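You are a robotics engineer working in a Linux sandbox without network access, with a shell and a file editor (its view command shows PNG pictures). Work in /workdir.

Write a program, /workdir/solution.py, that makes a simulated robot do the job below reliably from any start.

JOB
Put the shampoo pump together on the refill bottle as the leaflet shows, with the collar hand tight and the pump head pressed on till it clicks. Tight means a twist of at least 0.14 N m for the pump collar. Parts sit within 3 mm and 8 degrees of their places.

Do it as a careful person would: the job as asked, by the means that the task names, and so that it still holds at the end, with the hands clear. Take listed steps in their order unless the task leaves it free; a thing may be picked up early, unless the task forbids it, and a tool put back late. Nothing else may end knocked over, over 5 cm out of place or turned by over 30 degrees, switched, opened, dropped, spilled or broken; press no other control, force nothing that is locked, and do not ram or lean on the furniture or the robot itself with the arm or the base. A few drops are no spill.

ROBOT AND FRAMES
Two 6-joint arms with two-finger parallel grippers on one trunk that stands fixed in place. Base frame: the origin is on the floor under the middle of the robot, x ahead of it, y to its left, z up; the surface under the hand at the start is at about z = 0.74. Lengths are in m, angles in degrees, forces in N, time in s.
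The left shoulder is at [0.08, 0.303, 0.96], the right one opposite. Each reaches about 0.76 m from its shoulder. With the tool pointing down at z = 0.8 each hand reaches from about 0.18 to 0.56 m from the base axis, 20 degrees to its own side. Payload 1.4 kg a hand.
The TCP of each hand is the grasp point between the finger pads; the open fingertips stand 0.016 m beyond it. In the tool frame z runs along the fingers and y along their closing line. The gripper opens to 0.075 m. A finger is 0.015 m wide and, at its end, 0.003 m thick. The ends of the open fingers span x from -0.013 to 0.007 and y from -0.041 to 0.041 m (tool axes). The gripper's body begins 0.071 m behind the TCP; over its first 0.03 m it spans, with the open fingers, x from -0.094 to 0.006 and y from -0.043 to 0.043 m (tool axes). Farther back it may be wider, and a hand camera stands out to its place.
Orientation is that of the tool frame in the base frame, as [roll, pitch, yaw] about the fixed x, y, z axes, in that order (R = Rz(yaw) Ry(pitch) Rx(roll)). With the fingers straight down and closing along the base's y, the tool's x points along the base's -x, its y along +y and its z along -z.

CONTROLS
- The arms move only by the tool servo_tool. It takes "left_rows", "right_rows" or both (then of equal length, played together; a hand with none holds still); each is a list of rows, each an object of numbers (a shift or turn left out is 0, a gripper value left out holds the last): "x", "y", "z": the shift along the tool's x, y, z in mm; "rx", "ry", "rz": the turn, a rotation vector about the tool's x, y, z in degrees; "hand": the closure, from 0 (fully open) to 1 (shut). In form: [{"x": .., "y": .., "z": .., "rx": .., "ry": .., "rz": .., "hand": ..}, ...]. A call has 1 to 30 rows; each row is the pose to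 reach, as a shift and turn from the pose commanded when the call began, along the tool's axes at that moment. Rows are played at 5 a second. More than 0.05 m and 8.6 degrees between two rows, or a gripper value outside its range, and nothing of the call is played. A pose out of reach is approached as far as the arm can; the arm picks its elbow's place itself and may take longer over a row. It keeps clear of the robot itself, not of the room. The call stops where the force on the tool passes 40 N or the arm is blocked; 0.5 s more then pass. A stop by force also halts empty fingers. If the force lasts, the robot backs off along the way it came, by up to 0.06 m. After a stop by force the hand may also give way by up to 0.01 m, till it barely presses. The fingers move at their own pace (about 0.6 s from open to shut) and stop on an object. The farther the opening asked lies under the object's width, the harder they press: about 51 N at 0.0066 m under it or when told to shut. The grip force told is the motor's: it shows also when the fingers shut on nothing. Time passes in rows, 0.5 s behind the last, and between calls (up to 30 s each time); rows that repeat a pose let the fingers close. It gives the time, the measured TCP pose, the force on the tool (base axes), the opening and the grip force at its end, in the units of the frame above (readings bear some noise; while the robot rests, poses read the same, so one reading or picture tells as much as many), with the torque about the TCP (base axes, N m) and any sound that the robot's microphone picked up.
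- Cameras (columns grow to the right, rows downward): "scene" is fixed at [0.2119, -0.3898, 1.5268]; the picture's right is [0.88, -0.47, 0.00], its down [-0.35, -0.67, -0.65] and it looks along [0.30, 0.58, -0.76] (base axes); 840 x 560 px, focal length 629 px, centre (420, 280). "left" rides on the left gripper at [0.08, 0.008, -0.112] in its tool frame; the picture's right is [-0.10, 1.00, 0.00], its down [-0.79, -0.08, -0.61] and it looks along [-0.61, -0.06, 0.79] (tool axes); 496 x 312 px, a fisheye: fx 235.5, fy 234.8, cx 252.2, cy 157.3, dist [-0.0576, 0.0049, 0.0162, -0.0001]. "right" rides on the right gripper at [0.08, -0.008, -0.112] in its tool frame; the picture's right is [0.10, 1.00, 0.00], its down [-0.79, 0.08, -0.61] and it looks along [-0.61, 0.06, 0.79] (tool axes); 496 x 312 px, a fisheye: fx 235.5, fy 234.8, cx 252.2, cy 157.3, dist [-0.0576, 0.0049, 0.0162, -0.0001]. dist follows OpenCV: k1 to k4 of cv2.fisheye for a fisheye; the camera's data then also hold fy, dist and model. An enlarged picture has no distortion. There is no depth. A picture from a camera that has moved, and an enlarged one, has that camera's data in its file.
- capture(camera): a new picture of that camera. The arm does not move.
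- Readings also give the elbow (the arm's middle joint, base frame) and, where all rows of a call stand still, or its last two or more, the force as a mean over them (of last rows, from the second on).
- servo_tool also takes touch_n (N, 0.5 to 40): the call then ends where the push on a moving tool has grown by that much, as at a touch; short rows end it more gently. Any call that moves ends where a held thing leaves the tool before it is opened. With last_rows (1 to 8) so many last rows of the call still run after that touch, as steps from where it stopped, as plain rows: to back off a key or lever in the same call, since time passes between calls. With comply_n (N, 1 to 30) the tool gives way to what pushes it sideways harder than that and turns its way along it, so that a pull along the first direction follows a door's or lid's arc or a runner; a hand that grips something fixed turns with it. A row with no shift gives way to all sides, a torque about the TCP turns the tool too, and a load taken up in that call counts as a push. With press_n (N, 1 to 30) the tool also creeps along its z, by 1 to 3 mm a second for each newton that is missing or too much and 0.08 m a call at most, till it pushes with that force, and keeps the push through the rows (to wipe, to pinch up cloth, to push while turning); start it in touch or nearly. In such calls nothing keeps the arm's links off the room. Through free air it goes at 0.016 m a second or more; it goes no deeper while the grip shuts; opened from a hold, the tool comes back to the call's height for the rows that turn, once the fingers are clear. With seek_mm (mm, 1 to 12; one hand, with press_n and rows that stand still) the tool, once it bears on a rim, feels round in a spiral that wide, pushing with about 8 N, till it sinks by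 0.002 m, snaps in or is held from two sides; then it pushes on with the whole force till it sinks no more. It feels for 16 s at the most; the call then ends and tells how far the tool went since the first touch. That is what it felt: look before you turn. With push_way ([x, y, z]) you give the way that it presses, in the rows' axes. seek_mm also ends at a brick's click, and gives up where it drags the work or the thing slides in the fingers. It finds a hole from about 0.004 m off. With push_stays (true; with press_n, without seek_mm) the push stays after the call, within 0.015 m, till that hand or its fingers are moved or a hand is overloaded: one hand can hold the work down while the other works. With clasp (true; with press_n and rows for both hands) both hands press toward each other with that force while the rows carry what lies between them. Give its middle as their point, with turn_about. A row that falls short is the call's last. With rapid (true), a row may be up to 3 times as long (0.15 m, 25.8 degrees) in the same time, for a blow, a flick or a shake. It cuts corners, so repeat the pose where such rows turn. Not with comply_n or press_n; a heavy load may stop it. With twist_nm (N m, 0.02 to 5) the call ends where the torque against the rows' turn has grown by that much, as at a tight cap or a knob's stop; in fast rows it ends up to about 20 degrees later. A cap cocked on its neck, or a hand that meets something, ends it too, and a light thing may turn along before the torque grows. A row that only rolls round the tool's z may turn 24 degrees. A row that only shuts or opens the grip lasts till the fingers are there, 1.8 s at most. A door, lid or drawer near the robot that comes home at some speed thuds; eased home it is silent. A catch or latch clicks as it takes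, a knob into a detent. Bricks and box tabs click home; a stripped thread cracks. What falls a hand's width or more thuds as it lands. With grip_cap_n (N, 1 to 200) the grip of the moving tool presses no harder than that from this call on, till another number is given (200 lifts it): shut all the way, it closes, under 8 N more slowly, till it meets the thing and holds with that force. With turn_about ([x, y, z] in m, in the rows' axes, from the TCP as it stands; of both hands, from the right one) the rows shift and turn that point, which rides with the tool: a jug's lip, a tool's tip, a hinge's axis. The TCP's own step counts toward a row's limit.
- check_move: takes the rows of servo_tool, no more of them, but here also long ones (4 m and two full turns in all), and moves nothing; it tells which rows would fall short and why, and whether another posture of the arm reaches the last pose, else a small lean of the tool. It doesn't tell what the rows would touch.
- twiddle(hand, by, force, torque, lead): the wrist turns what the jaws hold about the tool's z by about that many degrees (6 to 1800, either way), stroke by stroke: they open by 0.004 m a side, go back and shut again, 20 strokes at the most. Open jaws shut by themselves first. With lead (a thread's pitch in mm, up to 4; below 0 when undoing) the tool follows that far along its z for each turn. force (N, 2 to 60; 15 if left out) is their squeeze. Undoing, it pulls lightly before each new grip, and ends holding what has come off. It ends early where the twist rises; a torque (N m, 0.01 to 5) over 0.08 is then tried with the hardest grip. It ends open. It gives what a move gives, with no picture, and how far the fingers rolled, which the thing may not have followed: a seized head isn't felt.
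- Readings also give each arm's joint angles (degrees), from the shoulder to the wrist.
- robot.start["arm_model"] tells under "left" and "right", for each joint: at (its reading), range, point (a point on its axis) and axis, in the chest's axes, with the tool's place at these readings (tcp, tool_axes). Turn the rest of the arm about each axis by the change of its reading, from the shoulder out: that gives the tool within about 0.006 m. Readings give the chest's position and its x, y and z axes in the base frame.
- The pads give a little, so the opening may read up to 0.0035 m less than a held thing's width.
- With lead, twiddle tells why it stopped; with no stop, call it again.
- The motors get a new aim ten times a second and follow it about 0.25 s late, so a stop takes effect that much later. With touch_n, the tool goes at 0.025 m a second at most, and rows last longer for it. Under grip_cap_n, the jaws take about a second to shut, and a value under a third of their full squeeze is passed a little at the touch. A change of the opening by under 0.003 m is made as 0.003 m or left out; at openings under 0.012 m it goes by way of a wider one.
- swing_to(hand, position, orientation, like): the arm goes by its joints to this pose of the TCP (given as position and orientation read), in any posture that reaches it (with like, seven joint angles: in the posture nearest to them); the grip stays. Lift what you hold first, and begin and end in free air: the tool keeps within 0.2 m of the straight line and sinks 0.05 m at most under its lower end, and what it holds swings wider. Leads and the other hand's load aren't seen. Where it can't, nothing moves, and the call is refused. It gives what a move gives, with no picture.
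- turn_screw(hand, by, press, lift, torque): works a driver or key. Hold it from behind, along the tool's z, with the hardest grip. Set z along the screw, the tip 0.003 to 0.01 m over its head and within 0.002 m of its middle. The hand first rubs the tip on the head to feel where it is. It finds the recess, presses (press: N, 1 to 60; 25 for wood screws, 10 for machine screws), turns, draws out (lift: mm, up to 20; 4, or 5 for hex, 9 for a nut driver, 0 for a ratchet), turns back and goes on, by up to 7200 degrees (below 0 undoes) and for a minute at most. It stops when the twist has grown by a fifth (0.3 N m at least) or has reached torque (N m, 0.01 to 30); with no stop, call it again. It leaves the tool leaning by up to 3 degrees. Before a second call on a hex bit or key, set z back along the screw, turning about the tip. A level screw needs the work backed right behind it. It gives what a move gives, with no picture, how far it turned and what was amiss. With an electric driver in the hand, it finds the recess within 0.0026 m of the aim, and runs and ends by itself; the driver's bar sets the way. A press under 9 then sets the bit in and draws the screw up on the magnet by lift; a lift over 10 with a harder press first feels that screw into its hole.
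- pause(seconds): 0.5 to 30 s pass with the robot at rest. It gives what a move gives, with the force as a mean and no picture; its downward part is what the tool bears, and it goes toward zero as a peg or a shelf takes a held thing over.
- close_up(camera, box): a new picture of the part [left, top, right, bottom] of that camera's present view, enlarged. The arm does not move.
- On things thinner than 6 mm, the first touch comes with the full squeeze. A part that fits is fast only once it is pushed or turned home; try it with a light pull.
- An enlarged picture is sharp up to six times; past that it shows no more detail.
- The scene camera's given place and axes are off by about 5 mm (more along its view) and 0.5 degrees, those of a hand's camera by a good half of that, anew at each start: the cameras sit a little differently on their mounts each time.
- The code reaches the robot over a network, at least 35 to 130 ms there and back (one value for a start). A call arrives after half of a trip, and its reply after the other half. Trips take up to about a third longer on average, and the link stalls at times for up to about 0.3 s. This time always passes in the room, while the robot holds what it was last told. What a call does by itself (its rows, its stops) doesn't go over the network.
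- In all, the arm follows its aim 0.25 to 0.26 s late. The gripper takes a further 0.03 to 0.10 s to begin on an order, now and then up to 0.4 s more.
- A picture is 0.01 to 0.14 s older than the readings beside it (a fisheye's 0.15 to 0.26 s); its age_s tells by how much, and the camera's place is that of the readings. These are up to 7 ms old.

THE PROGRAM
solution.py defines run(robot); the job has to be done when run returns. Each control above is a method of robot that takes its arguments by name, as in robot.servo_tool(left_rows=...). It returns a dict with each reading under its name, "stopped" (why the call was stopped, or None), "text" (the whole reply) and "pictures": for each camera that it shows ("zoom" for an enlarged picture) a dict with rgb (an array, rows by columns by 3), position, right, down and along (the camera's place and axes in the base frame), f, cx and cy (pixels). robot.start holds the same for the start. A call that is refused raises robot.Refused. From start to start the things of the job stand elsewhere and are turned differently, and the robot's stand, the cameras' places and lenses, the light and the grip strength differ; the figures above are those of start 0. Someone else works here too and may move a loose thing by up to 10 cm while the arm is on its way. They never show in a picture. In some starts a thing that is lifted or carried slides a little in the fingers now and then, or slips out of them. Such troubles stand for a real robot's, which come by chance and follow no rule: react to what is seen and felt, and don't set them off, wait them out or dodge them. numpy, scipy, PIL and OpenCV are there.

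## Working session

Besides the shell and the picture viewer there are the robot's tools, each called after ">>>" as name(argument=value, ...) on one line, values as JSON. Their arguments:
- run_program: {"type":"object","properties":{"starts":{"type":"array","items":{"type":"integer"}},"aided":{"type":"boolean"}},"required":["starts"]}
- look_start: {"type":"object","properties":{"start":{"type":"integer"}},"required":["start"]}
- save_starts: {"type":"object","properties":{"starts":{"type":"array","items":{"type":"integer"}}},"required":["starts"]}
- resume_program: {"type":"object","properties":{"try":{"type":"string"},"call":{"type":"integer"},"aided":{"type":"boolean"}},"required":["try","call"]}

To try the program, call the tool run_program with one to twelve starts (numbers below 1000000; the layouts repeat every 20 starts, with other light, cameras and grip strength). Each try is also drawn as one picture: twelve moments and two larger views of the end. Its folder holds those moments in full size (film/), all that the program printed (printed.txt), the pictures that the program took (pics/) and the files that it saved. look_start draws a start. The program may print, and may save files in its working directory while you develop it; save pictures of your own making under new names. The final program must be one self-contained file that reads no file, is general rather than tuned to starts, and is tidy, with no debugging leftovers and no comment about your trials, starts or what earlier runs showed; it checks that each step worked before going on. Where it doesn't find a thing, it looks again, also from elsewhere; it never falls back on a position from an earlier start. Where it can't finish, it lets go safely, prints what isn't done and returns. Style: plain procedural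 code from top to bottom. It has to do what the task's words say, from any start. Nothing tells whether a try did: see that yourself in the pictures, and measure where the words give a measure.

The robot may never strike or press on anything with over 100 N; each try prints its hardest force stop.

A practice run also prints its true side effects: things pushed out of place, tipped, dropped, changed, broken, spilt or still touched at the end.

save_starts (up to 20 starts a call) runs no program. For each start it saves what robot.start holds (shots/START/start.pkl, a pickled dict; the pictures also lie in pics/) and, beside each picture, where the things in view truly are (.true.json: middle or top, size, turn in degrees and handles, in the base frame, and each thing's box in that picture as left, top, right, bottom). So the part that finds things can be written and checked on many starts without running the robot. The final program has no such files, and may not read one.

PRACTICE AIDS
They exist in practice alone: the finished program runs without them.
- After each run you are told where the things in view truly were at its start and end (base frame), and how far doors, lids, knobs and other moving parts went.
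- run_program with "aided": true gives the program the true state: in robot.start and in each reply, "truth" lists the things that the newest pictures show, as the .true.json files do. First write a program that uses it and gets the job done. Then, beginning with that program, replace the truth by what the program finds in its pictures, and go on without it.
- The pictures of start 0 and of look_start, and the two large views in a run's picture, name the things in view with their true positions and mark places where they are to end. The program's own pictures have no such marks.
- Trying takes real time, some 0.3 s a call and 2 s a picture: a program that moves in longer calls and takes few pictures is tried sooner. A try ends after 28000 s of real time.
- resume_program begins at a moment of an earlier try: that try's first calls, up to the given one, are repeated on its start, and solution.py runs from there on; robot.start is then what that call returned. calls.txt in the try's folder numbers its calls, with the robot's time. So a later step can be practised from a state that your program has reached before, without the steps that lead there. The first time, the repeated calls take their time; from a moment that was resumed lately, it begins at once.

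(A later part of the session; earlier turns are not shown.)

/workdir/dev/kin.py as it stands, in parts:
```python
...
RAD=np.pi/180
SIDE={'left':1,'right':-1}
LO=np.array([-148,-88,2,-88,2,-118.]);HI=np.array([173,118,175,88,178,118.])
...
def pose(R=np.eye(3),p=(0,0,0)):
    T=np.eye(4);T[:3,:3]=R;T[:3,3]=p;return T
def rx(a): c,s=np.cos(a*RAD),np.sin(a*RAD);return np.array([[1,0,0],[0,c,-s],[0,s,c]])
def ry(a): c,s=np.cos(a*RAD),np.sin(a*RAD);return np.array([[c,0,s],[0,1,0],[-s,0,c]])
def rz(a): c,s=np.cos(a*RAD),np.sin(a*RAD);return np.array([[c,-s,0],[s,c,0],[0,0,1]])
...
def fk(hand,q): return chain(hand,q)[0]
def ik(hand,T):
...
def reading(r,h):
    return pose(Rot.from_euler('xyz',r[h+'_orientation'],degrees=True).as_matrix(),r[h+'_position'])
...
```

```bash
cd /workdir; d=$(ls -d runs/* | tail -1); cat $d/printed.txt; ls $d/pics
```

```text
/workdir/runs/003_start0 ['.link', 'solution.py', 'printed.txt', 'pics']
[ 7.05 28.74 85.8  55.54 91.22  6.94]
time: 1.0
left_position: [0.4462, 0.2518, 0.9012]
left_orientation: [-179.7, 9.5, -180.0]
left_force: [-4.5, 0.8, -0.4]
left_wrist_torque: [0.02, 0.0, -0.04]
left_grip_width: 0.0749
left_finger_force: 0.1
left_joint angles: [6.7, 28.2, 0.0, 86.3, 55.9, 90.8, 6.6]
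left_elbow: [0.2041, 0.2831, 1.1931]
right_position: [0.2716, -0.0238, 0.9997]
right_orientation: [-179.2, -0.1, -179.8]
right_force: [0.0, 1.3, 0.1]
right_wrist_torque: [-0.01, 0.02, -0.03]
right_grip_width: 0.0749
right_finger_force: 0.0
right_joint angles: [47.4, 24.6, 0.0, 70.1, 86.0, 90.5, 47.2]
right_elbow: [0.1479, -0.204, 1.1999]
chest position: [0.0002, 0.0003, 0.9601]
chest axes: [[1.0, -0.0001, 0.0], [0.0001, 1.0, 0.0], [0.0, 0.0, 1.0]] 3.646756649017334 dict_keys(['stopped', 'text', 'time', 'left_position', 'left_orientation', 'left_force', 'left_wrist_torque', 'left_grip_width', 'left_finger_force', 'left_joint angles', 'left_elbow', 'right_position', 'right_orientation', 'right_force', 'right_wrist_torque', 'right_grip_width', 'right_finger_force', 'right_joint angles', 'right_elbow', 'chest position', 'chest axes', 'pictures'])
 t 1.0 dp [-3.8  1.8  1.2] dr [-0.3   0.5  -0.05] dq [-0.34 -0.5   0.49  0.47 -0.41 -0.32] F [-4.5, 0.8, -0.4] [0.02, 0.0, -0.04] None
 t 2.6 dp [-2.3  0.2  2.4] dr [-0.39  0.2  -0.17] dq [-0.16 -0.47  0.16  0.46 -0.46 -0.25] F [-2.8, 1.2, -0.5] [-0.02, 0.01, 0.0] None
taken 1.4954419136047363 dict_keys(['stopped', 'text', 'taken', 'pictures'])
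5.87 times; it has an f, cx and cy of its own 1.2161550521850586 {'position': array([0.35, 0.26, 1.  ]), 'right': array([0.1 , 1.  , 0.01]), 'down': array([ 0.67, -0.07,  0.74]), 'along': array([ 0.74, -0.07, -0.67]), 'f': 1382.6, 'cx': 252.2, 'cy': 255.7, 'age_s': 0.208, 'rgb': (496, 496, 3)}
1.75 times; it has an f, cx and cy of its own 1.7242233753204346 {'position': array([0.35, 0.26, 1.  ]), 'right': array([0.1 , 1.  , 0.01]), 'down': array([ 0.67, -0.07,  0.74]), 'along': array([ 0.74, -0.07, -0.67]), 'f': 411.0, 'cx': 253.4, 'cy': 241.5, 'age_s': 0.218, 'rgb': (496, 496, 3)}
1.14 times; it has an f, cx and cy of its own 1.2845873832702637 {'position': array([0.35, 0.26, 1.  ]), 'right': array([0.1 , 1.  , 0.01]), 'down': array([ 0.67, -0.07,  0.74]), 'along': array([ 0.74, -0.07, -0.67]), 'f': 269.3, 'cx': 577.4, 'cy': 577.4, 'age_s': 0.228, 'rgb': (496, 496, 3)}
x1 2.87 t 3.9 dp [-1.22  0.1   2.57] dr [-0.39  0.1  -0.17] dq [-0.16 -0.33 -0.09  0.47 -0.45 -0.25] F [-2.9, 0.1, -0.9] [-0.03, 0.0, -0.03] None
x1 2.37 t 4.7 dp [0.07 0.   2.95] dr [-0.49  0.1  -0.19] dq [-0.21 -0.07 -0.57  0.68 -0.56 -0.3 ] F [0.0, 1.1, 2.1] [0.02, 0.03, -0.02] None
x1 3.26 t 5.5 dp [0.55 0.3  2.42] dr [-0.39  0.2  -0.17] dq [-0.22  0.16 -0.79  0.78 -0.48 -0.31] F [1.7, 0.7, 1.1] [0.01, 0.01, -0.04] None
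x1 4.11 t 6.3 dp [0.44 0.   0.89] dr [-0.3   0.2  -0.15] dq [-0.14  0.21 -0.52  0.47 -0.36 -0.23] F [4.4, 0.1, 0.8] [-0.04, 0.08, 0.01] None
x1 3.51 t 7.1 dp [ 0.12  0.2  -0.93] dr [-0.29  0.5  -0.25] dq [-0.17  0.5  -0.53  0.48 -0.42 -0.36] F [1.8, 0.3, -0.3] [-0.02, 0.01, 0.01] None
x1 3.37 t 7.9 dp [-0.39  0.3  -2.16] dr [-0.29  0.7  -0.25] dq [-0.19  0.63 -0.43  0.45 -0.45 -0.37] F [3.0, 0.0, 0.2] [-0.02, 0.04, -0.03] None
x-1 3.10 t 8.7 dp [-1.38  0.3  -2.53] dr [-0.29  0.7  -0.25] dq [-0.17  0.43 -0.05  0.27 -0.44 -0.35] F [-0.6, 0.5, -0.6] [-0.02, 0.03, -0.04] None
x-1 2.39 t 9.6 dp [-2.36  0.3  -2.71] dr [-0.29  0.7  -0.25] dq [-0.15  0.22  0.31  0.13 -0.44 -0.33] F [-2.0, 0.3, -1.1] [-0.04, 0.02, -0.03] None
x-1 2.38 t 10.3 dp [-3.25  0.3  -2.78] dr [-0.29  0.7  -0.25] dq [-0.14  0.03  0.61  0.01 -0.44 -0.32] F [-1.6, 0.3, 0.0] [0.0, 0.03, -0.02] None
x-1 2.51 t 11.2 dp [-1.93  0.2  -1.15] dr [-0.3   0.3  -0.15] dq [-0.13 -0.13  0.47 -0.08 -0.37 -0.22] F [-2.5, 0.3, -1.8] [-0.03, 0.01, 0.0] None
x-1 4.20 t 12.0 dp [-2.82  0.2  -1.33] dr [-0.3   0.3  -0.15] dq [-0.11 -0.32  0.79 -0.22 -0.37 -0.2 ] F [-3.0, -0.4, -0.2] [0.0, -0.03, 0.01] None
x-1 3.37 t 12.8 dp [-1.8 -0.1  0.7] dr [-0.39 -0.1  -0.17] dq [-0.11 -0.57  0.69 -0.28 -0.42 -0.21] F [-3.1, 0.9, -0.5] [-0.06, 0.02, 0.0] None
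x-1 3.51 t 13.6 dp [-0.68 -0.5   1.73] dr [-0.39 -0.3  -0.27] dq [-0.06 -0.54  0.42 -0.23 -0.41 -0.26] F [-6.2, 1.3, -0.7] [-0.09, 0.0, -0.02] None
x-1 3.31 t 14.4 dp [-0.77 -0.5   1.55] dr [-0.39 -0.4  -0.17] dq [-0.06 -0.65  0.62 -0.42 -0.38 -0.16] F [-3.7, -0.3, -1.6] [-0.05, -0.02, 0.02] None
x-1 3.02 t 15.2 dp [-1.05 -0.5   1.08] dr [-0.39 -0.4  -0.17] dq [-0.05 -0.69  0.8  -0.56 -0.38 -0.16] F [-2.3, 0.3, -0.9] [-0.04, -0.09, -0.02] None
x-1 2.88 t 16.0 dp [-0.24 -0.7   1.51] dr [-0.39 -0.3  -0.17] dq [-0.04 -0.43  0.3  -0.23 -0.39 -0.15] F [-4.7, 1.1, -1.2] [-0.05, -0.06, -0.02] None
x10 3.20 t 16.8 dp [-0.39  0.1  -5.56] dr [-0.2   1.2  -0.23] dq [-0.14  1.28 -0.61  0.49 -0.4  -0.32] F [4.8, 0.4, 0.4] [-0.02, 0.06, -0.02] None
x-10 3.84 t 17.6 dp [-1.34 -0.8   1.81] dr [-0.39 -0.4  -0.27] dq [-0.   -0.78  0.77 -0.44 -0.39 -0.21] F [-6.0, 1.9, -1.1] [-0.04, -0.03, -0.01] None
x4 2.27 t 18.4 dp [ 2.3 -0.8  2.6] dr [-0.39 -0.4  -0.27] dq [-0.06  0.   -0.6   0.15 -0.4  -0.27] F [2.5, -0.9, 0.6] [0.02, 0.04, -0.01] None
y1 2.08 t 19.2 dp [ 1.9 -1.4  2.1] dr [-0.39 -0.3  -0.17] dq [ 0.02  0.04 -0.55  0.16 -0.38 -0.09] F [2.2, -0.9, 0.2] [-0.05, 0.01, -0.01] None
y1 2.19 t 20.1 dp [ 1.2 -1.7  1.3] dr [-0.3  -0.2  -0.05] dq [ 0.11  0.04 -0.35  0.09 -0.26  0.1 ] F [1.5, 0.5, 0.7] [-0.04, 0.03, 0.0] None
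y1 2.63 t 20.9 dp [ 0.7 -1.9  1. ] dr [-0.3  -0.   -0.05] dq [ 0.13  0.13 -0.43  0.26 -0.28  0.13] F [2.9, 0.0, 1.0] [-0.03, 0.03, 0.01] None
y1 3.79 t 21.7 dp [ 0.7 -2.5  0.7] dr [-0.3  -0.   -0.05] dq [ 0.22  0.16 -0.4   0.21 -0.26  0.21] F [1.7, -1.2, 0.4] [-0.03, 0.05, 0.03] None
y1 3.14 t 22.5 dp [ 0.7 -3.4  0.7] dr [-0.3  -0.   -0.05] dq [ 0.34  0.18 -0.44  0.23 -0.24  0.34] F [2.4, -0.5, -0.4] [-0.02, 0.01, 0.03] None
y1 3.41 t 23.3 dp [ 0.2 -2.8  0.2] dr [-0.3   0.1  -0.05] dq [ 0.26  0.17 -0.3   0.2  -0.26  0.26] F [2.1, -0.8, 1.4] [0.01, 0.04, 0.01] None
y-1 2.85 t 24.1 dp [ 0.1 -2.1  0.1] dr [-0.3   0.1  -0.05] dq [ 0.17  0.14 -0.23  0.16 -0.28  0.16] F [1.0, -0.1, 1.1] [-0.01, 0.04, 0.02] None
y-1 3.48 t 24.9 dp [ 0.1 -1.3  0. ] dr [-0.3   0.1  -0.15] dq [ 0.06  0.12 -0.18  0.12 -0.32 -0.04] F [1.9, -0.2, 0.5] [-0.01, -0.01, 0.02] None
y-1 2.76 t 25.7 dp [-0.1 -0.5 -0.2] dr [-0.3   0.1  -0.15] dq [-0.05  0.06 -0.05  0.05 -0.34 -0.15] F [1.6, -0.5, 0.8] [0.02, 0.01, -0.03] None
y-1 2.62 t 26.5 dp [-0.2  0.  -0.2] dr [-0.3   0.2  -0.25] dq [-0.12  0.12 -0.14  0.17 -0.38 -0.31] F [0.3, -0.5, -0.2] [0.0, 0.01, -0.02] None
y-1 3.37 t 27.3 dp [-0.3  0.1 -0.3] dr [-0.3   0.2  -0.35] dq [-0.13  0.1  -0.08  0.14 -0.39 -0.42] F [1.3, 0.9, -0.2] [-0.04, 0.05, -0.05] None
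y-1 3.01 t 28.1 dp [-0.4  0.8 -0.3] dr [-0.3   0.2  -0.25] dq [-0.23  0.06 -0.02  0.11 -0.39 -0.42] F [0.3, 0.0, 0.4] [-0.03, 0.04, 0.0] None
y-1 3.96 t 28.9 dp [-0.3  1.5  0. ] dr [-0.3   0.2  -0.25] dq [-0.33  0.05 -0.07  0.17 -0.41 -0.52] F [0.1, 1.1, -0.4] [-0.03, 0.03, -0.04] None
y-1 3.52 t 29.7 dp [-0.5  0.9 -0.2] dr [-0.3   0.2  -0.35] dq [-0.24  0.03  0.01  0.12 -0.41 -0.53] F [-1.6, 0.3, 0.0] [-0.02, 0.01, -0.04] None
y-1 4.33 t 30.6 dp [-0.5  0.9 -0.2] dr [-0.3   0.2  -0.35] dq [-0.24  0.03  0.01  0.11 -0.41 -0.53] F [-2.4, 0.4, -0.4] [-0.01, -0.02, -0.03] None
y-1 2.31 t 31.4 dp [-0.9  0.9  0.1] dr [-0.3   0.1  -0.35] dq [-0.23 -0.17  0.24 -0.02 -0.4  -0.52] F [-0.9, 1.4, -1.0] [-0.02, -0.05, 0.0] None
y10 2.75 t 32.2 dp [ 0.  -3.7  0.2] dr [-0.3   0.1  -0.25] dq [ 0.4   0.15 -0.27  0.19 -0.27  0.2 ] F [2.7, -0.5, 0.5] [-0.05, 0.0, 0.01] None
y-10 3.75 t 33.0 dp [-0.5  3.1  0. ] dr [-0.3   0.1  -0.05] dq [-0.55 -0.14  0.22 -0.03 -0.4  -0.54] F [0.6, 1.1, -1.0] [0.0, 0.02, -0.03] None
y4 2.31 t 33.8 dp [-0.3 -0.4  0.1] dr [-0.3   0.1  -0.05] dq [-0.07  0.   -0.02  0.08 -0.32 -0.06] F [1.6, 0.3, -0.2] [0.0, 0.01, -0.01] None
z1 3.06 t 34.6 dp [-0.47 -0.2   0.98] dr [-0.3   0.1  -0.05] dq [-0.09 -0.08 -0.1   0.24 -0.33 -0.09] F [1.2, 0.2, -0.6] [-0.01, 0.06, 0.0] None
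z1 2.62 t 35.4 dp [-0.35 -0.1   1.87] dr [-0.3   0.1  -0.05] dq [-0.11 -0.09 -0.29  0.44 -0.33 -0.1 ] F [0.9, -0.4, 0.6] [0.0, -0.01, 0.02] None
z1 2.66 t 36.2 dp [ 0.08 -0.3   2.35] dr [-0.3  -0.1  -0.05] dq [-0.08 -0.21 -0.23  0.3  -0.3  -0.08] F [-1.5, 1.0, 0.4] [0.0, 0.02, 0.01] None
z1 3.29 t 37.0 dp [-0.09 -0.5   3.34] dr [-0.3  -0.1  -0.05] dq [-0.04 -0.28 -0.34  0.49 -0.29 -0.05] F [0.6, 0.0, 0.6] [-0.05, 0.03, 0.0] None
z1 2.69 t 37.8 dp [ 0.23 -0.8   4.12] dr [-0.3  -0.2  -0.05] dq [-0.   -0.33 -0.45  0.55 -0.27 -0.01] F [-0.5, 0.4, 1.4] [-0.03, 0.07, 0.0] None
z1 2.64 t 38.6 dp [ 1.06 -0.2   4.91] dr [-0.3  -0.4  -0.05] dq [-0.09 -0.39 -0.54  0.5  -0.27 -0.1 ] F [1.5, 0.8, 0.4] [-0.01, 0.02, 0.0] None
z-1 4.13 t 39.4 dp [ 1.13 -0.6   3.82] dr [-0.3  -0.4  -0.05] dq [-0.04 -0.32 -0.41  0.29 -0.26 -0.05] F [0.8, -0.7, 1.1] [0.0, 0.0, -0.03] None
z-1 3.17 t 40.2 dp [ 1.21 -0.5   2.94] dr [-0.3  -0.4  -0.05] dq [-0.05 -0.26 -0.28  0.11 -0.26 -0.06] F [1.4, 0.0, 0.5] [-0.04, 0.03, -0.01] None
z-1 3.58 t 41.0 dp [ 1.38 -0.4   1.95] dr [-0.3  -0.4  -0.05] dq [-0.07 -0.18 -0.18 -0.08 -0.26 -0.08] F [1.0, 0.8, -0.3] [0.0, 0.02, -0.01] None
z-1 2.99 t 41.9 dp [ 1.55 -0.4   1.07] dr [-0.3  -0.4  -0.05] dq [-0.07 -0.1  -0.09 -0.24 -0.26 -0.08] F [-0.1, 0.2, -0.2] [-0.01, 0.0, 0.02] None
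z-1 3.48 t 42.7 dp [ 1.23 -0.4   0.18] dr [-0.3  -0.3  -0.05] dq [-0.07 -0.04  0.02 -0.32 -0.27 -0.08] F [0.0, 0.2, -0.9] [-0.05, -0.04, 0.0] None
z-1 2.91 t 43.5 dp [ 1.4 -0.4 -0.9] dr [-0.3  -0.3  -0.05] dq [-0.07  0.04  0.15 -0.52 -0.27 -0.08] F [-0.4, 0.2, -0.1] [-0.02, -0.02, 0.01] None
z-1 2.71 t 44.3 dp [ 0.87 -0.2  -1.48] dr [-0.3  -0.2  -0.05] dq [-0.1   0.04  0.29 -0.56 -0.29 -0.1 ] F [-0.1, 0.2, 0.5] [-0.03, -0.02, 0.02] None
z-1 2.97 t 45.1 dp [ 0.25 -0.3  -2.47] dr [-0.3   0.1  -0.05] dq [-0.09  0.23  0.23 -0.4  -0.33 -0.09] F [-1.0, 0.7, -0.4] [-0.02, 0.0, -0.01] None
z-1 3.85 t 45.9 dp [-0.08 -0.4  -3.25] dr [-0.2   0.2  -0.03] dq [-0.03  0.3   0.31 -0.43 -0.23 -0.03] F [0.2, 0.8, -0.6] [-0.01, -0.03, 0.03] None
z-1 2.96 t 46.7 dp [-0.61  0.4  -4.24] dr [-0.2   0.4   0.07] dq [-0.15  0.39  0.4  -0.42 -0.26 -0.04] F [-2.2, 0.4, -2.0] [-0.07, -0.04, -0.01] None
z10 3.18 t 47.5 dp [1.26 0.2  4.11] dr [-0.29 -0.5   0.05] dq [-0.15 -0.42 -0.31  0.2  -0.25 -0.06] F [3.2, -0.3, 1.2] [-0.02, 0.07, 0.05] None
z-10 3.18 t 48.3 dp [-3.41 -0.2  -5.64] dr [-0.2   0.9  -0.13] dq [-0.04  0.32  0.84 -0.29 -0.33 -0.12] F [2.1, 0.3, -0.4] [-0.02, -0.02, -0.01] None
z4 2.84 t 49.1 dp [-3.4 -0.3 -2.3] dr [-0.2   0.8  -0.13] dq [-0.02  0.09  0.41  0.27 -0.31 -0.1 ] F [0.3, 0.3, -0.2] [-0.02, 0.06, 0.01] None
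time: 49.1
left_position: [0.4466, 0.2497, 0.8977]
left_orientation: [-179.8, 9.2, 179.9]
left_force: [0.3, 0.3, -0.2]
left_wrist_torque: [-0.02, 0.06, 0.01]
left_grip_width: 0.0749
left_finger_force: 0.3
left_joint angles: [7.0, 28.8, 0.0, 86.2, 55.8, 90.9, 6.9]
left_elbow: [0.2061, 0.2822, 1.1909]
right_position: [0.2711, -0.0234, 0.9997]
right_orientation: [-179.2, -0.1, -179.7]
right_force: [0.2, -0.1, 0.0]
right_wrist_torque: [0.0, 0.01, -0.01]
right_grip_width: 0.0749
right_finger_force: 0.1
right_joint angles: [47.5, 24.6, 0.0, 70.1, 86.0, 90.5, 47.2]
right_elbow: [0.1479, -0.204, 1.1999]
left joints allow a turn about the tool's z of: [130.0, -110.0]
chest position: [0.0002, 0.0003, 0.9601]
chest axes: [[1.0, 0.0, 0.0], [0.0, 1.0, 0.0], [0.0, 0.0, 1.0]] dict_keys([])
000_left.json
000_left.png
000_right.json
000_right.png
000_scene.json
000_scene.png
003_left.json
003_left.png
004_zoom.json
004_zoom.png
005_zoom.json
005_zoom.png
006_zoom.json
006_zoom.png
```

```bash
cd /workdir; python3 -c "
import cv2,numpy as np
d='runs/003_start0/pics/'
a=cv2.imread(d+'003_left.png');a=np.vstack([a,np.zeros((184,496,3),np.uint8)])
b=[cv2.imread(d+f'00{i}_zoom.png') for i in (4,5,6)]
cv2.imwrite('pics/v.png',np.vstack([np.hstack([a,b[0]]),np.hstack(b[1:])]))"
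```

```text
(no output)
```

View /workdir/pics/v.png

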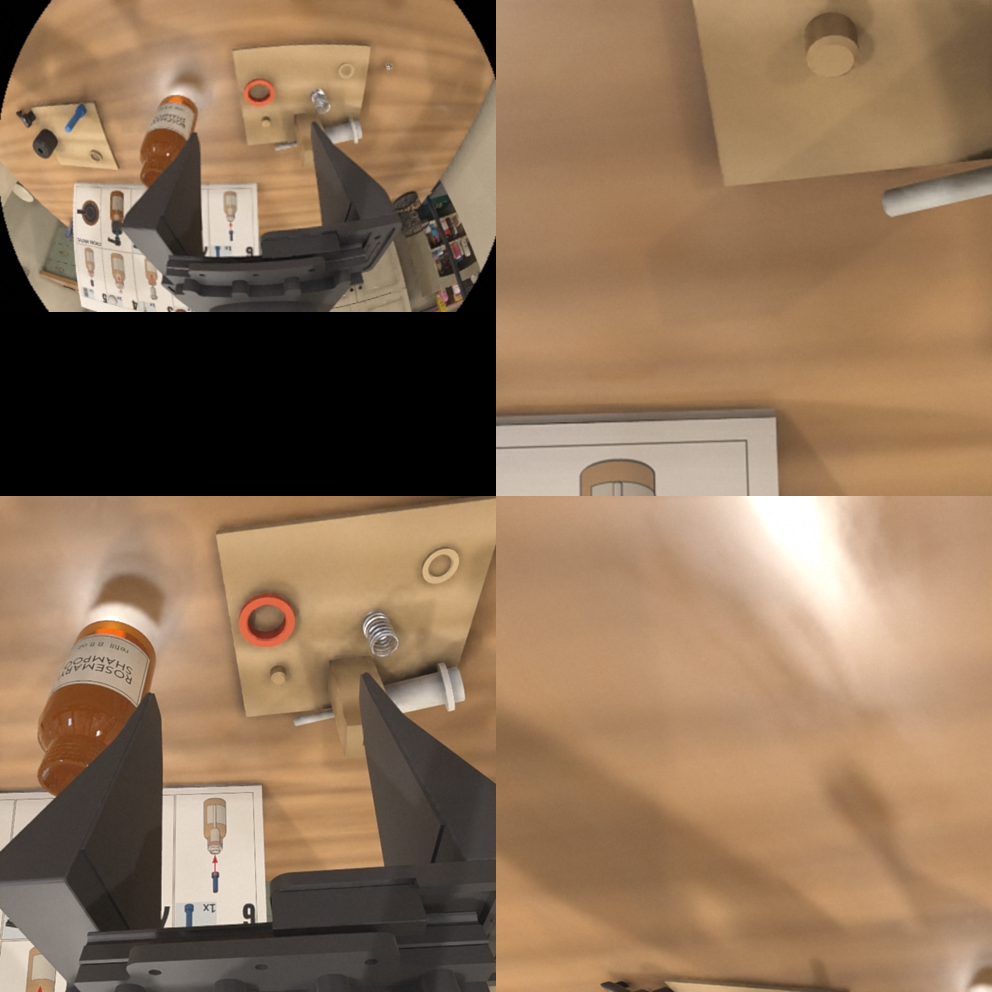

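```bash
cd /workdir; cat > dev/mv.py <<'E'
import time,os,pickle
np.set_printoptions(precision=2,suppress=True,linewidth=200)
CMD={}
LOG=[]
def swing(robot,h,q):
    T=fk(h,q);CMD[h]=q
    return robot.swing_to(hand=h,position=T[:3,3].tolist(),orientation=Rot.from_matrix(T[:3,:3]).as_euler('xyz',degrees=True).tolist(),like=np.insert(q,2,0).tolist())
def play(robot,paths,grip={},**kw):
    n=max(len(p) for p in paths.values());args={}
    for h,p in paths.items():
        p=list(p)+[p[-1]]*(n-len(p));B=np.linalg.inv(fk(h,CMD[h]));rows=[]
        for q in p:
            D=B@fk(h,q);row=dict(zip(('x','y','z','rx','ry','rz'),map(float,np.r_[D[:3,3]*1e3,Rot.from_matrix(D[:3,:3]).as_rotvec()/RAD])))
            if h in grip: row['hand']=grip[h]
            rows.append(row)
        args[h+'_rows']=rows;CMD[h]=p[-1]
    return robot.servo_tool(**args,**kw)
def line(h,a,b,mm=45,deg=8):
    for n in range(1,200):
        p=[a+(b-a)*k/n for k in range(n+1)];Ts=[fk(h,q) for q in p]
        if all(np.linalg.norm(A[:3,3]-B[:3,3])<mm/1e3 and Rot.from_matrix(A[:3,:3].T@B[:3,:3]).magnitude()<deg*RAD for A,B in zip(Ts,Ts[1:])): return p[1:]
def ok(q,m=3): return q is not None and (q>LO+m).all() and (q<HI-m).all()
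DOWN=rz(180)@rx(180)
E
cat > dev/e2.py <<'E'
def run(robot):
    rng=np.random.default_rng(int(robot.start['left_position'][0]*1e4))
    out=[];t0=time.time()
    for h in SIDE: r=swing(robot,h,ik(h,pose(DOWN,[0.33,0.33*SIDE[h],1.0])))
    for it in range(22):
        goal={}
        for h,s in SIDE.items():
            while True:
                R=rz(rng.uniform(-70,30)*s)@ry(-rng.uniform(-10,60))@DOWN@rz(rng.uniform(-70,70))
                p=[rng.uniform(.3,.52),s*rng.uniform(.14,.42),rng.uniform(.93,1.0)]
                q=ik(h,pose(R,p))
                if ok(q,5):
                    L=line(h,CMD[h],q)
                    if len(L)<13 and all(fk(h,x)[2,3]>.92 and (fk(h,x)@[.08,0,-.112,1])[2]>.92 and fk(h,x)[0,3]<.55 and fk(h,x)[1,3]*s>.12 for x in L): break
            goal[h]=L
        mode=it%4
        n=max(map(len,goal.values()))
        for h in SIDE:
            q=goal[h][-1];goal[h]+= [q]*(n-len(goal[h]))
            d=np.array([1,1,1,-1,1,1.])
            amp=[[0,0],[1.5,-1.2,1,-.8,.6,-.4,0],[2,-1.5,1,-.5,0],[1.2,1.2,-.9,-.9,.6,.6,0]][mode]
            goal[h]+=[q+a*d for a in amp]
        r=play(robot,goal)
        r2=robot.pause(seconds=.5)
        rec={'r':{k:v for k,v in r2.items() if k!='pictures'},'cmd':dict(CMD)}
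        for h in SIDE:
            print(mode,h,r['time'],r['stopped'],ik(h,reading(r,h))-CMD[h],ik(h,reading(r2,h))-CMD[h],(reading(r2,h)-fk(h,CMD[h]))[:3,3]*1e3)
            rec[h]=robot.capture(camera=h)['pictures'][h]
        out.append(rec)
    pickle.dump((robot.start,out),open('data.pkl','wb'))
    print(time.time()-t0)
E
cat dev/kin.py dev/mv.py dev/e2.py > solution.py
```

```text
(no output)
```

>>> run_program(starts=[0,1,2,3], aided=true)

```text
start 0: the program ran to its end; ended at 103 s after 90 calls; force stops 0; side effects: none; picture: runs/004_start0/film.png
truly, at the start (base frame, m): refill bottle middle [0.518, 0.146, 0.801], turned -103.0 degrees; neck seal middle [0.496, 0.26, 0.753], turned 87.0 degrees; pump barrel middle [0.58, 0.337, 0.759], turned -163.0 degrees; pump spring middle [0.511, 0.335, 0.763], turned 21.0 degrees; piston middle [0.471, -0.007, 0.773], turned -134.0 degrees; pump collar middle [0.505, -0.138, 0.766], turned 87.0 degrees; pump head middle [0.441, -0.161, 0.752], turned -112.0 degrees; valve board middle [0.515, 0.32, 0.78], turned -90.0 degrees; plunger board middle [0.523, -0.073, 0.748], turned -103.0 degrees
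truly, at the end (base frame, m): refill bottle middle [0.518, 0.146, 0.801], turned -103.0 degrees; neck seal middle [0.496, 0.26, 0.753], turned 87.0 degrees; pump barrel middle [0.58, 0.337, 0.759], turned -163.0 degrees; valve ball middle [0.468, 0.438, 0.746], turned -165.0 degrees; pump spring middle [0.511, 0.335, 0.763], turned 21.0 degrees; piston middle [0.471, -0.007, 0.773], turned -134.0 degrees; pump collar middle [0.505, -0.138, 0.766], turned 87.0 degrees; pump head middle [0.441, -0.161, 0.752], turned -112.0 degrees; valve board middle [0.515, 0.32, 0.78], turned -90.0 degrees; plunger board middle [0.523, -0.073, 0.748], turned -103.0 degrees
 54.5 None [ 0.27  0.12  0.05 -0.12  0.17  0.35] [ 0.35  0.15 -0.   -0.09  0.16  0.33] [-0.24 -1.87 -0.79]
3 right 54.5 None [ 0.22  0.13 -0.03 -0.09  0.3   0.4 ] [ 0.18  0.12 -0.04 -0.07  0.26  0.38] [ 0.48  0.73 -0.11]
0 left 58.0 None [ 0.09 -0.47  0.57 -0.37 -0.39  0.34] [ 0.09 -0.45  0.53 -0.34 -0.38  0.34] [-1.   -1.96  0.35]
0 right 58.0 None [-0.1  -0.45  0.53 -0.14  0.15 -0.3 ] [-0.1  -0.43  0.51 -0.14  0.15 -0.3 ] [-1.35 -1.71 -0.06]
1 left 63.0 None [ 0.11  0.18  0.33 -0.17 -0.07  0.15] [ 0.11  0.18  0.33 -0.17 -0.07  0.15] [-0.45 -1.06 -3.14]
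1 right 63.0 None [ 0.03  0.28 -0.35  0.43  0.1   0.15] [ 0.03  0.31 -0.41  0.47  0.1   0.15] [-0.36  0.06 -0.01]
2 left 67.3 None [-0.17  0.3  -0.04  0.17 -0.22 -0.14] [-0.17  0.3  -0.04  0.17 -0.22 -0.14] [-0.62  0.6  -1.84]
2 right 67.3 None [ 0.14 -0.08  0.28  0.25 -0.13  0.28] [ 0.14 -0.08  0.26  0.27 -0.13  0.28] [-2.5   0.39 -1.64]
3 left 71.8 None [0.14 0.39 0.2  0.07 0.17 0.24] [0.14 0.39 0.2  0.07 0.17 0.24] [-0.92 -0.46 -3.28]
3 right 71.8 None [-0.08  0.04 -0.13  0.    0.06  0.1 ] [-0.15  0.05 -0.12 -0.01  0.07  0.13] [ 1.02 -0.34  0.41]
0 left 76.4 None [-0.09 -0.55  1.12 -1.48  0.56  0.51] [-0.08 -0.55  1.09 -1.45  0.56  0.52] [ 0.52  1.71 -0.07]
0 right 76.4 None [ 0.22 -0.41  0.35  0.47  0.6   0.54] [ 0.21 -0.46  0.43  0.34  0.59  0.56] [-3.65  0.35 -0.54]
1 left 81.5 None [-0.05  0.32  0.21  0.08 -0.03  0.02] [-0.06  0.34  0.16  0.11 -0.03  0.  ] [-1.14  0.3  -2.78]
1 right 81.5 None [ 0.16 -0.23  0.5  -0.06  0.13  0.03] [ 0.1  -0.22  0.46 -0.03 -0.   -0.06] [-2.07  0.35 -1.7 ]
2 left 86.1 None [-0.32  0.28  0.09  0.25 -0.02 -0.13] [-0.33  0.23  0.15  0.19 -0.07 -0.25] [-1.03  1.69 -1.82]
2 right 86.1 None [ 0.12  0.01  0.2  -0.01  0.09  0.28] [ 0.12  0.01  0.2  -0.01  0.09  0.28] [-0.99  0.63 -0.89]
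3 left 91.8 None [-0.16  0.1   0.11 -0.05  0.1  -0.05] [-0.16  0.09  0.09 -0.03  0.1  -0.05] [-0.14  1.09 -1.05]
3 right 91.8 None [-0.22  0.28 -0.18  0.19 -0.09 -0.26] [-0.22  0.28 -0.18  0.19 -0.09 -0.26] [ 0.23 -0.92 -0.3 ]
0 left 96.2 None [ 0.   -0.02  0.23 -0.18  0.27 -0.71] [ 0.   -0.02  0.23 -0.18  0.27 -0.71] [ 0.33  0.92 -1.15]
0 right 96.2 None [-0.4  -0.65  0.42  0.07 -0.33  0.21] [-0.39 -0.65  0.42  0.07 -0.33  0.22] [-2.22 -1.93  2.41]
1 left 101.9 None [ 0.1   0.12  0.5  -0.05 -0.09  0.03] [ 0.04  0.08  0.52 -0.08 -0.22 -0.03] [-1.79 -0.72 -3.38]
1 right 101.9 None [-0.01  0.06  0.02  0.02  0.08 -0.16] [-0.04  0.06 -0.01  0.08  0.   -0.27] [-0.07 -0.34 -0.42]
436.65348768234253

start 1: the program ran to its end; ended at 108 s after 90 calls; force stops 0; side effects: none; picture: runs/004_start1/film.png
truly, at the start (base frame, m): refill bottle middle [0.527, -0.008, 0.801], turned -68.0 degrees; neck seal middle [0.577, 0.255, 0.75], turned 115.0 degrees; pump barrel middle [0.447, 0.221, 0.761], turned -29.0 degrees; valve ball middle [0.463, 0.32, 0.746], turned -110.0 degrees; pump spring middle [0.508, 0.236, 0.763], turned -7.0 degrees; piston middle [0.568, -0.323, 0.748], turned -176.0 degrees; pump collar middle [0.568, -0.221, 0.766], turned 81.0 degrees; pump head middle [0.528, -0.147, 0.76], turned -36.0 degrees; plunger board middle [0.525, -0.202, 0.748], turned -94.0 degrees
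truly, at the end (base frame, m): refill bottle middle [0.527, -0.008, 0.801], turned -68.0 degrees; neck seal middle [0.577, 0.255, 0.75], turned 115.0 degrees; pump barrel middle [0.447, 0.221, 0.761], turned -29.0 degrees; valve ball middle [0.463, 0.32, 0.746], turned -110.0 degrees; pump spring middle [0.508, 0.236, 0.763], turned -7.0 degrees; piston middle [0.568, -0.323, 0.748], turned -176.0 degrees; pump collar middle [0.568, -0.221, 0.766], turned 81.0 degrees; pump head middle [0.528, -0.147, 0.76], turned -36.0 degrees; plunger board middle [0.525, -0.202, 0.748], turned -94.0 degrees; valve board middle [0.513, 0.159, 0.78], turned -85.0 degrees; shampoo pump leaflet middle [0.784, 0.026, 0.873], turned -93.0 degrees
one [ 0.19  0.02  0.17 -0.11  0.11  0.38] [ 0.19  0.02  0.17 -0.11  0.11  0.38] [-0.2  -0.95 -0.73]
3 right 57.4 None [-0.23  0.13 -0.18  0.03 -0.17 -0.03] [-0.11  0.07 -0.14  0.01 -0.03  0.01] [ 0.62 -0.27  0.61]
0 left 62.1 None [ 0.22  0.94 -0.79  0.27  0.5   0.43] [ 0.18  0.97 -0.8   0.3   0.42  0.39] [ 2.28 -0.13 -0.91]
0 right 62.1 None [ 0.17 -0.89  0.91 -0.26  0.44  0.35] [ 0.16 -0.87  0.87 -0.24  0.43  0.34] [-2.87  0.62  1.92]
1 left 67.0 None [ 0.14  0.03  0.32 -0.13 -0.05 -0.04] [ 0.13  0.03  0.31 -0.11 -0.04 -0.06] [-0.87 -0.71 -1.43]
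1 right 67.0 None [-0.25  0.09  0.55 -0.29 -0.1  -0.13] [-0.17  0.1   0.57 -0.32 -0.1  -0.15] [-0.75 -1.34 -3.06]
2 left 71.8 None [ 0.1   0.45 -0.28  0.49  0.02  0.17] [ 0.1   0.45 -0.28  0.49  0.02  0.17] [-0.7  -0.77 -1.98]
2 right 71.8 None [-0.23  0.06  0.14  0.11 -0.04  0.  ] [-0.22  0.03  0.18  0.09 -0.04  0.  ] [-0.9  -1.47 -0.77]
3 left 77.0 None [ 0.37  0.52  0.19 -0.38  0.38  0.51] [ 0.37  0.52  0.19 -0.38  0.38  0.51] [ 0.27 -0.89 -3.08]
3 right 77.0 None [ 0.12  0.06  0.51 -0.39  0.32  0.09] [ 0.08  0.05  0.55 -0.42  0.33  0.15] [-0.64 -0.4  -2.74]
0 left 80.9 None [-0.27 -1.22  2.07 -1.5  -0.6  -0.14] [-0.26 -1.2   2.02 -1.48 -0.6  -0.13] [-3.02  0.91 -2.7 ]
0 right 80.9 None [-0.11 -0.24 -0.84  1.18  0.5   0.18] [-0.12 -0.26 -0.81  1.17  0.49  0.16] [-1.24 -1.62  3.44]
1 left 85.8 None [-0.13  0.22 -0.13  0.38 -0.06 -0.25] [-0.15  0.24 -0.18  0.43 -0.1  -0.37] [-0.4  1.1 -1.2]
1 right 85.8 None [ 0.16  0.24 -0.1   0.03  0.    0.04] [ 0.09  0.18 -0.06  0.01 -0.08 -0.05] [ 0.42  0.62 -0.56]
2 left 90.2 None [ 0.13 -0.    0.1   0.14  0.03  0.01] [ 0.05 -0.03  0.09  0.13 -0.07 -0.07] [-0.94 -0.21 -0.32]
2 right 90.2 None [-0.29  0.25 -0.01  0.43 -0.23 -0.39] [-0.2   0.22  0.05  0.37 -0.05 -0.35] [-1.21 -1.77 -2.41]
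3 left 96.1 None [ 0.12  0.03  0.22 -0.2   0.21  0.32] [ 0.15  0.06  0.19 -0.17  0.24  0.11] [ 0.04 -0.12 -0.98]
3 right 96.1 None [-0.15  0.29 -0.03  0.06  0.04  0.22] [-0.17  0.3  -0.04  0.06  0.03  0.21] [-0.44 -1.11 -2.01]
0 left 100.6 None [-0.05 -0.16 -0.   -0.15  0.26  0.17] [-0.05 -0.16 -0.   -0.15  0.26  0.17] [0.48 0.97 1.1 ]
0 right 100.6 None [-0.19 -0.44  0.06  0.15  0.5  -0.24] [-0.19 -0.41 -0.01  0.18  0.5  -0.23] [ 0.24 -2.73  2.1 ]
1 left 106.0 None [ 0.14 -0.01  0.11  0.5   0.13 -0.06] [ 0.13  0.01  0.07  0.53  0.13 -0.06] [-1.88 -0.47 -2.07]
1 right 106.0 None [-0.05  0.27  0.07  0.14  0.01  0.12] [-0.05  0.25  0.08  0.15  0.01  0.13] [-0.78 -0.41 -1.52]
471.3288450241089

start 2: the program ran to its end; ended at 106 s after 90 calls; force stops 0; side effects: none; picture: runs/004_start2/film.png
truly, at the start (base frame, m): refill bottle middle [0.51, 0.134, 0.801], turned -100.0 degrees; neck seal middle [0.563, 0.378, 0.753], turned -23.0 degrees; pump barrel middle [0.474, 0.208, 0.751], turned 80.0 degrees; valve ball middle [0.429, 0.33, 0.746], turned -141.0 degrees; pump spring middle [0.515, 0.364, 0.763], turned -13.0 degrees; piston middle [0.437, -0.017, 0.773], turned -1.0 degrees; pump collar middle [0.594, -0.086, 0.764], turned -118.0 degrees; pump head middle [0.463, -0.119, 0.76], turned 115.0 degrees
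truly, at the end (base frame, m): refill bottle middle [0.51, 0.134, 0.801], turned -100.0 degrees; neck seal middle [0.563, 0.378, 0.753], turned -23.0 degrees; pump barrel middle [0.474, 0.208, 0.751], turned 80.0 degrees; valve ball middle [0.429, 0.33, 0.746], turned -141.0 degrees; pump spring middle [0.515, 0.364, 0.763], turned -13.0 degrees; piston middle [0.437, -0.017, 0.773], turned -1.0 degrees; pump collar middle [0.594, -0.086, 0.764], turned -118.0 degrees; pump head middle [0.463, -0.119, 0.76], turned 115.0 degrees; valve board middle [0.515, 0.32, 0.78], turned -90.0 degrees; plunger board middle [0.51, -0.07, 0.748], turned -89.0 degrees; shampoo pump leaflet middle [0.774, 0.233, 0.873], turned -83.0 degrees
[ 0.04  0.29  0.03 -0.24 -0.01  0.02] [ 0.03  0.29  0.   -0.22 -0.01  0.  ] [ 0.82 -0.39 -2.18]
3 right 57.7 None [ 0.19 -0.13  0.15 -0.25  0.09  0.23] [ 0.1  -0.12  0.14 -0.25  0.08  0.15] [ 0.47  0.31 -0.14]
0 left 61.7 None [ 0.34  0.67 -0.21  0.18  0.34 -0.31] [ 0.33  0.68 -0.25  0.21  0.33 -0.32] [ 0.69 -1.   -3.6 ]
0 right 61.7 None [-0.18  0.38 -0.22  0.21  0.39  0.44] [-0.16  0.38 -0.21  0.21  0.39  0.47] [-0.26 -1.82 -0.8 ]
1 left 66.7 None [ 0.05  0.19  0.14 -0.06 -0.07  0.15] [ 0.07  0.22  0.1  -0.04 -0.05  0.18] [-0.4  -0.58 -1.94]
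1 right 66.7 None [ 0.14  0.06  0.3  -0.11  0.09  0.16] [ 0.15  0.08  0.28 -0.11  0.09  0.17] [-0.8   0.38 -1.51]
2 left 71.9 None [ 0.12  0.17  0.28  0.02  0.08 -0.09] [ 0.06  0.18  0.25  0.07  0.04 -0.13] [-1.06 -0.42 -3.1 ]
2 right 71.9 None [ 0.02 -0.    0.23 -0.11 -0.01  0.05] [ 0.02  0.    0.2  -0.08 -0.01  0.05] [-0.49  0.24 -0.96]
3 left 76.9 None [-0.07  0.13  0.32 -0.2   0.16  0.19] [-0.04  0.04  0.39 -0.32  0.25  0.33] [-0.99  0.3  -2.19]
3 right 76.9 None [ 0.29 -0.15  0.27 -0.26  0.52  0.22] [ 0.29 -0.15  0.27 -0.26  0.52  0.22] [-0.28 -0.04 -0.86]
0 left 80.3 None [ 0.16  0.33 -0.57  0.68 -0.36 -0.51] [ 0.16  0.33 -0.57  0.68 -0.36 -0.51] [ 0.64 -1.43  0.83]
0 right 80.3 None [-0.07 -0.79  1.04 -0.95 -0.38 -0.43] [-0.08 -0.77  0.99 -0.93 -0.38 -0.44] [-0.61 -0.32  0.69]
1 left 84.8 None [-0.08 -0.02  0.19  0.19 -0.16 -0.12] [-0.08 -0.01  0.18  0.21 -0.24 -0.18] [-1.36 -0.34 -1.69]
1 right 84.8 None [ 0.14  0.11  0.19 -0.18  0.27  0.23] [ 0.13  0.09  0.21 -0.18  0.27  0.23] [-0.17  0.26 -1.7 ]
2 left 89.6 None [-0.18 -0.15  0.3  -0.07  0.15  0.16] [-0.18 -0.15  0.3  -0.07  0.15  0.16] [-1.23  0.72 -1.38]
2 right 89.6 None [-0.14 -0.17  0.46 -0.13 -0.23 -0.1 ] [-0.08 -0.13  0.4  -0.05 -0.19 -0.02] [-1.17 -0.93 -1.89]
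3 left 94.8 None [-0.02 -0.05  0.07 -0.17  0.1  -0.15] [-0.03 -0.06  0.11 -0.19  0.09 -0.16] [ 0.14  0.61 -0.27]
3 right 94.8 None [ 0.24  0.1   0.08 -0.02  0.37  0.25] [ 0.22  0.09  0.09 -0.01  0.35  0.24] [-0.58  0.17 -1.09]
0 left 99.3 None [-0.24 -0.2  -0.4   0.45  0.76  0.56] [-0.24 -0.19 -0.38  0.43  0.76  0.56] [-0.77  3.75  1.48]
0 right 99.3 None [ 0.12 -0.51  0.31 -0.25 -0.21  0.21] [ 0.12 -0.51  0.29 -0.22 -0.21  0.21] [-0.03  1.54  1.83]
1 left 104.7 None [-0.16  0.28  0.18 -0.13 -0.24 -0.17] [-0.16  0.28  0.18 -0.13 -0.24 -0.17] [-0.38  0.49 -2.72]
1 right 104.7 None [-0.04 -0.08  0.43 -0.04 -0.   -0.09] [-0.07 -0.09  0.44 -0.03 -0.02 -0.11] [-1.14 -1.   -2.35]
451.5630946159363

start 3: the program ran to its end; ended at 105 s after 90 calls; force stops 0; side effects: none; picture: runs/004_start3/film.png
truly, at the start (base frame, m): refill bottle middle [0.508, 0.17, 0.801], turned -77.0 degrees; neck seal middle [0.443, 0.34, 0.753], turned -94.0 degrees; pump barrel middle [0.59, 0.421, 0.755], turned 64.0 degrees; valve ball middle [0.482, 0.495, 0.746], turned 47.0 degrees; pump spring middle [0.542, 0.472, 0.749], turned -1.0 degrees; piston middle [0.57, -0.026, 0.773], turned 110.0 degrees; pump collar middle [0.491, -0.059, 0.766], turned -10.0 degrees; pump head middle [0.459, 0.044, 0.76], turned -26.0 degrees; valve board middle [0.515, 0.37, 0.78], turned -90.0 degrees
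truly, at the end (base frame, m): refill bottle middle [0.508, 0.17, 0.801], turned -77.0 degrees; neck seal middle [0.443, 0.34, 0.753], turned -94.0 degrees; pump barrel middle [0.59, 0.421, 0.755], turned 64.0 degrees; valve ball middle [0.482, 0.495, 0.746], turned 47.0 degrees; pump spring middle [0.542, 0.472, 0.749], turned -1.0 degrees; piston middle [0.57, -0.026, 0.773], turned 110.0 degrees; pump collar middle [0.491, -0.059, 0.766], turned -10.0 degrees; pump head middle [0.459, 0.044, 0.76], turned -26.0 degrees; plunger board middle [0.515, -0.005, 0.748], turned -90.0 degrees; valve board middle [0.515, 0.37, 0.78], turned -90.0 degrees; shampoo pump leaflet middle [0.768, 0.118, 0.873], turned -84.0 degrees
.5 None [ 0.   -0.07  0.12 -0.16 -0.11  0.21] [-0.02 -0.05  0.12 -0.19 -0.13  0.2 ] [-0.01 -0.38  0.23]
3 right 57.5 None [ 0.    0.23  0.38 -0.13  0.17  0.04] [-0.03  0.2   0.43 -0.17  0.19  0.11] [-0.87 -0.89 -3.67]
0 left 61.4 None [-0.03 -0.94  1.32 -0.78 -0.56  0.53] [-0.06 -0.92  1.32 -0.8  -0.57  0.5 ] [-1.88 -1.27  0.8 ]
0 right 61.4 None [ 0.26  0.74 -0.79 -0.11 -0.34  0.24] [ 0.26  0.72 -0.75 -0.13 -0.34  0.24] [4.2  1.98 0.23]
1 left 66.8 None [ 0.18 -0.06  0.25 -0.19  0.22  0.08] [ 0.14 -0.05  0.22 -0.14  0.21  0.03] [-0.58 -0.44 -1.06]
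1 right 66.8 None [-0.05  0.03  0.07  0.22  0.05 -0.18] [-0.08 -0.03  0.15  0.1   0.01 -0.14] [-0.81 -0.34 -0.98]
2 left 72.0 None [-0.08  0.3   0.14  0.12  0.07 -0.03] [-0.02  0.27  0.17  0.11  0.06 -0.07] [-0.97  0.9  -1.95]
2 right 72.0 None [ 0.05 -0.01  0.47 -0.06  0.01 -0.14] [ 0.05 -0.01  0.47 -0.06  0.01 -0.14] [-1.41 -0.19 -2.23]
3 left 76.3 None [ 0.14  0.01  0.   -0.17  0.24  0.12] [ 0.17  0.09 -0.07 -0.09  0.29  0.13] [ 0.6   0.11 -0.1 ]
3 right 76.3 None [ 0.06 -0.1   0.   -0.21  0.11  0.34] [ 0.09  0.   -0.15 -0.05  0.2   0.36] [0.69 0.46 0.67]
0 left 80.2 None [-0.34 -0.67  0.4   0.75  0.28 -0.15] [-0.33 -0.65  0.36  0.77  0.29 -0.14] [-2.65  3.76  0.04]
0 right 80.2 None [ 0.38 -0.61  0.36 -0.21 -0.1  -0.07] [ 0.36 -0.59  0.33 -0.2  -0.1  -0.08] [-0.67  2.39  2.  ]
1 left 85.1 None [-0.02  0.05  0.42 -0.21 -0.06  0.01] [-0.01  0.03  0.46 -0.22 -0.06  0.01] [-0.89  0.21 -2.11]
1 right 85.1 None [ 0.11  0.15  0.06 -0.11  0.17  0.1 ] [ 0.09  0.14  0.09 -0.11  0.16  0.08] [ 0.15  0.34 -1.71]
2 left 90.4 None [ 0.05  0.09  0.22 -0.07  0.17  0.02] [ 0.03  0.09  0.22 -0.07  0.17 -0.  ] [-0.63  0.46 -1.34]
2 right 90.4 None [ 0.15  0.07  0.57 -0.19  0.01 -0.01] [ 0.12  0.07  0.52 -0.14  0.03  0.05] [-1.4   0.54 -3.28]
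3 left 95.1 None [-0.1  -0.13  0.08 -0.09 -0.08 -0.05] [-0.1  -0.14  0.09 -0.08 -0.07  0.05] [0.03 0.31 0.34]
3 right 95.1 None [ 0.14 -0.06  0.22 -0.37  0.29  0.14] [ 0.12 -0.06  0.22 -0.36  0.27  0.13] [ 0.08  0.21 -0.18]
0 left 98.7 None [ 0.12  0.47 -0.49  0.6   0.64  0.28] [ 0.12  0.47 -0.49  0.6   0.64  0.28] [-0.45  0.81 -0.84]
0 right 98.7 None [-0.24  0.13  0.87 -0.45 -0.25 -0.23] [-0.23  0.16  0.84 -0.45 -0.25 -0.22] [-2.   -1.33 -4.68]
1 left 103.6 None [ 0.12  0.21  0.18  0.17 -0.11 -0.22] [ 0.1   0.18  0.2   0.16 -0.13 -0.25] [-1.46  0.04 -2.64]
1 right 103.6 None [-0.02  0.09  0.23 -0.06  0.06  0.13] [-0.03  0.08  0.23 -0.04  0.06  0.13] [-0.71 -0.01 -1.63]
453.24151372909546
```

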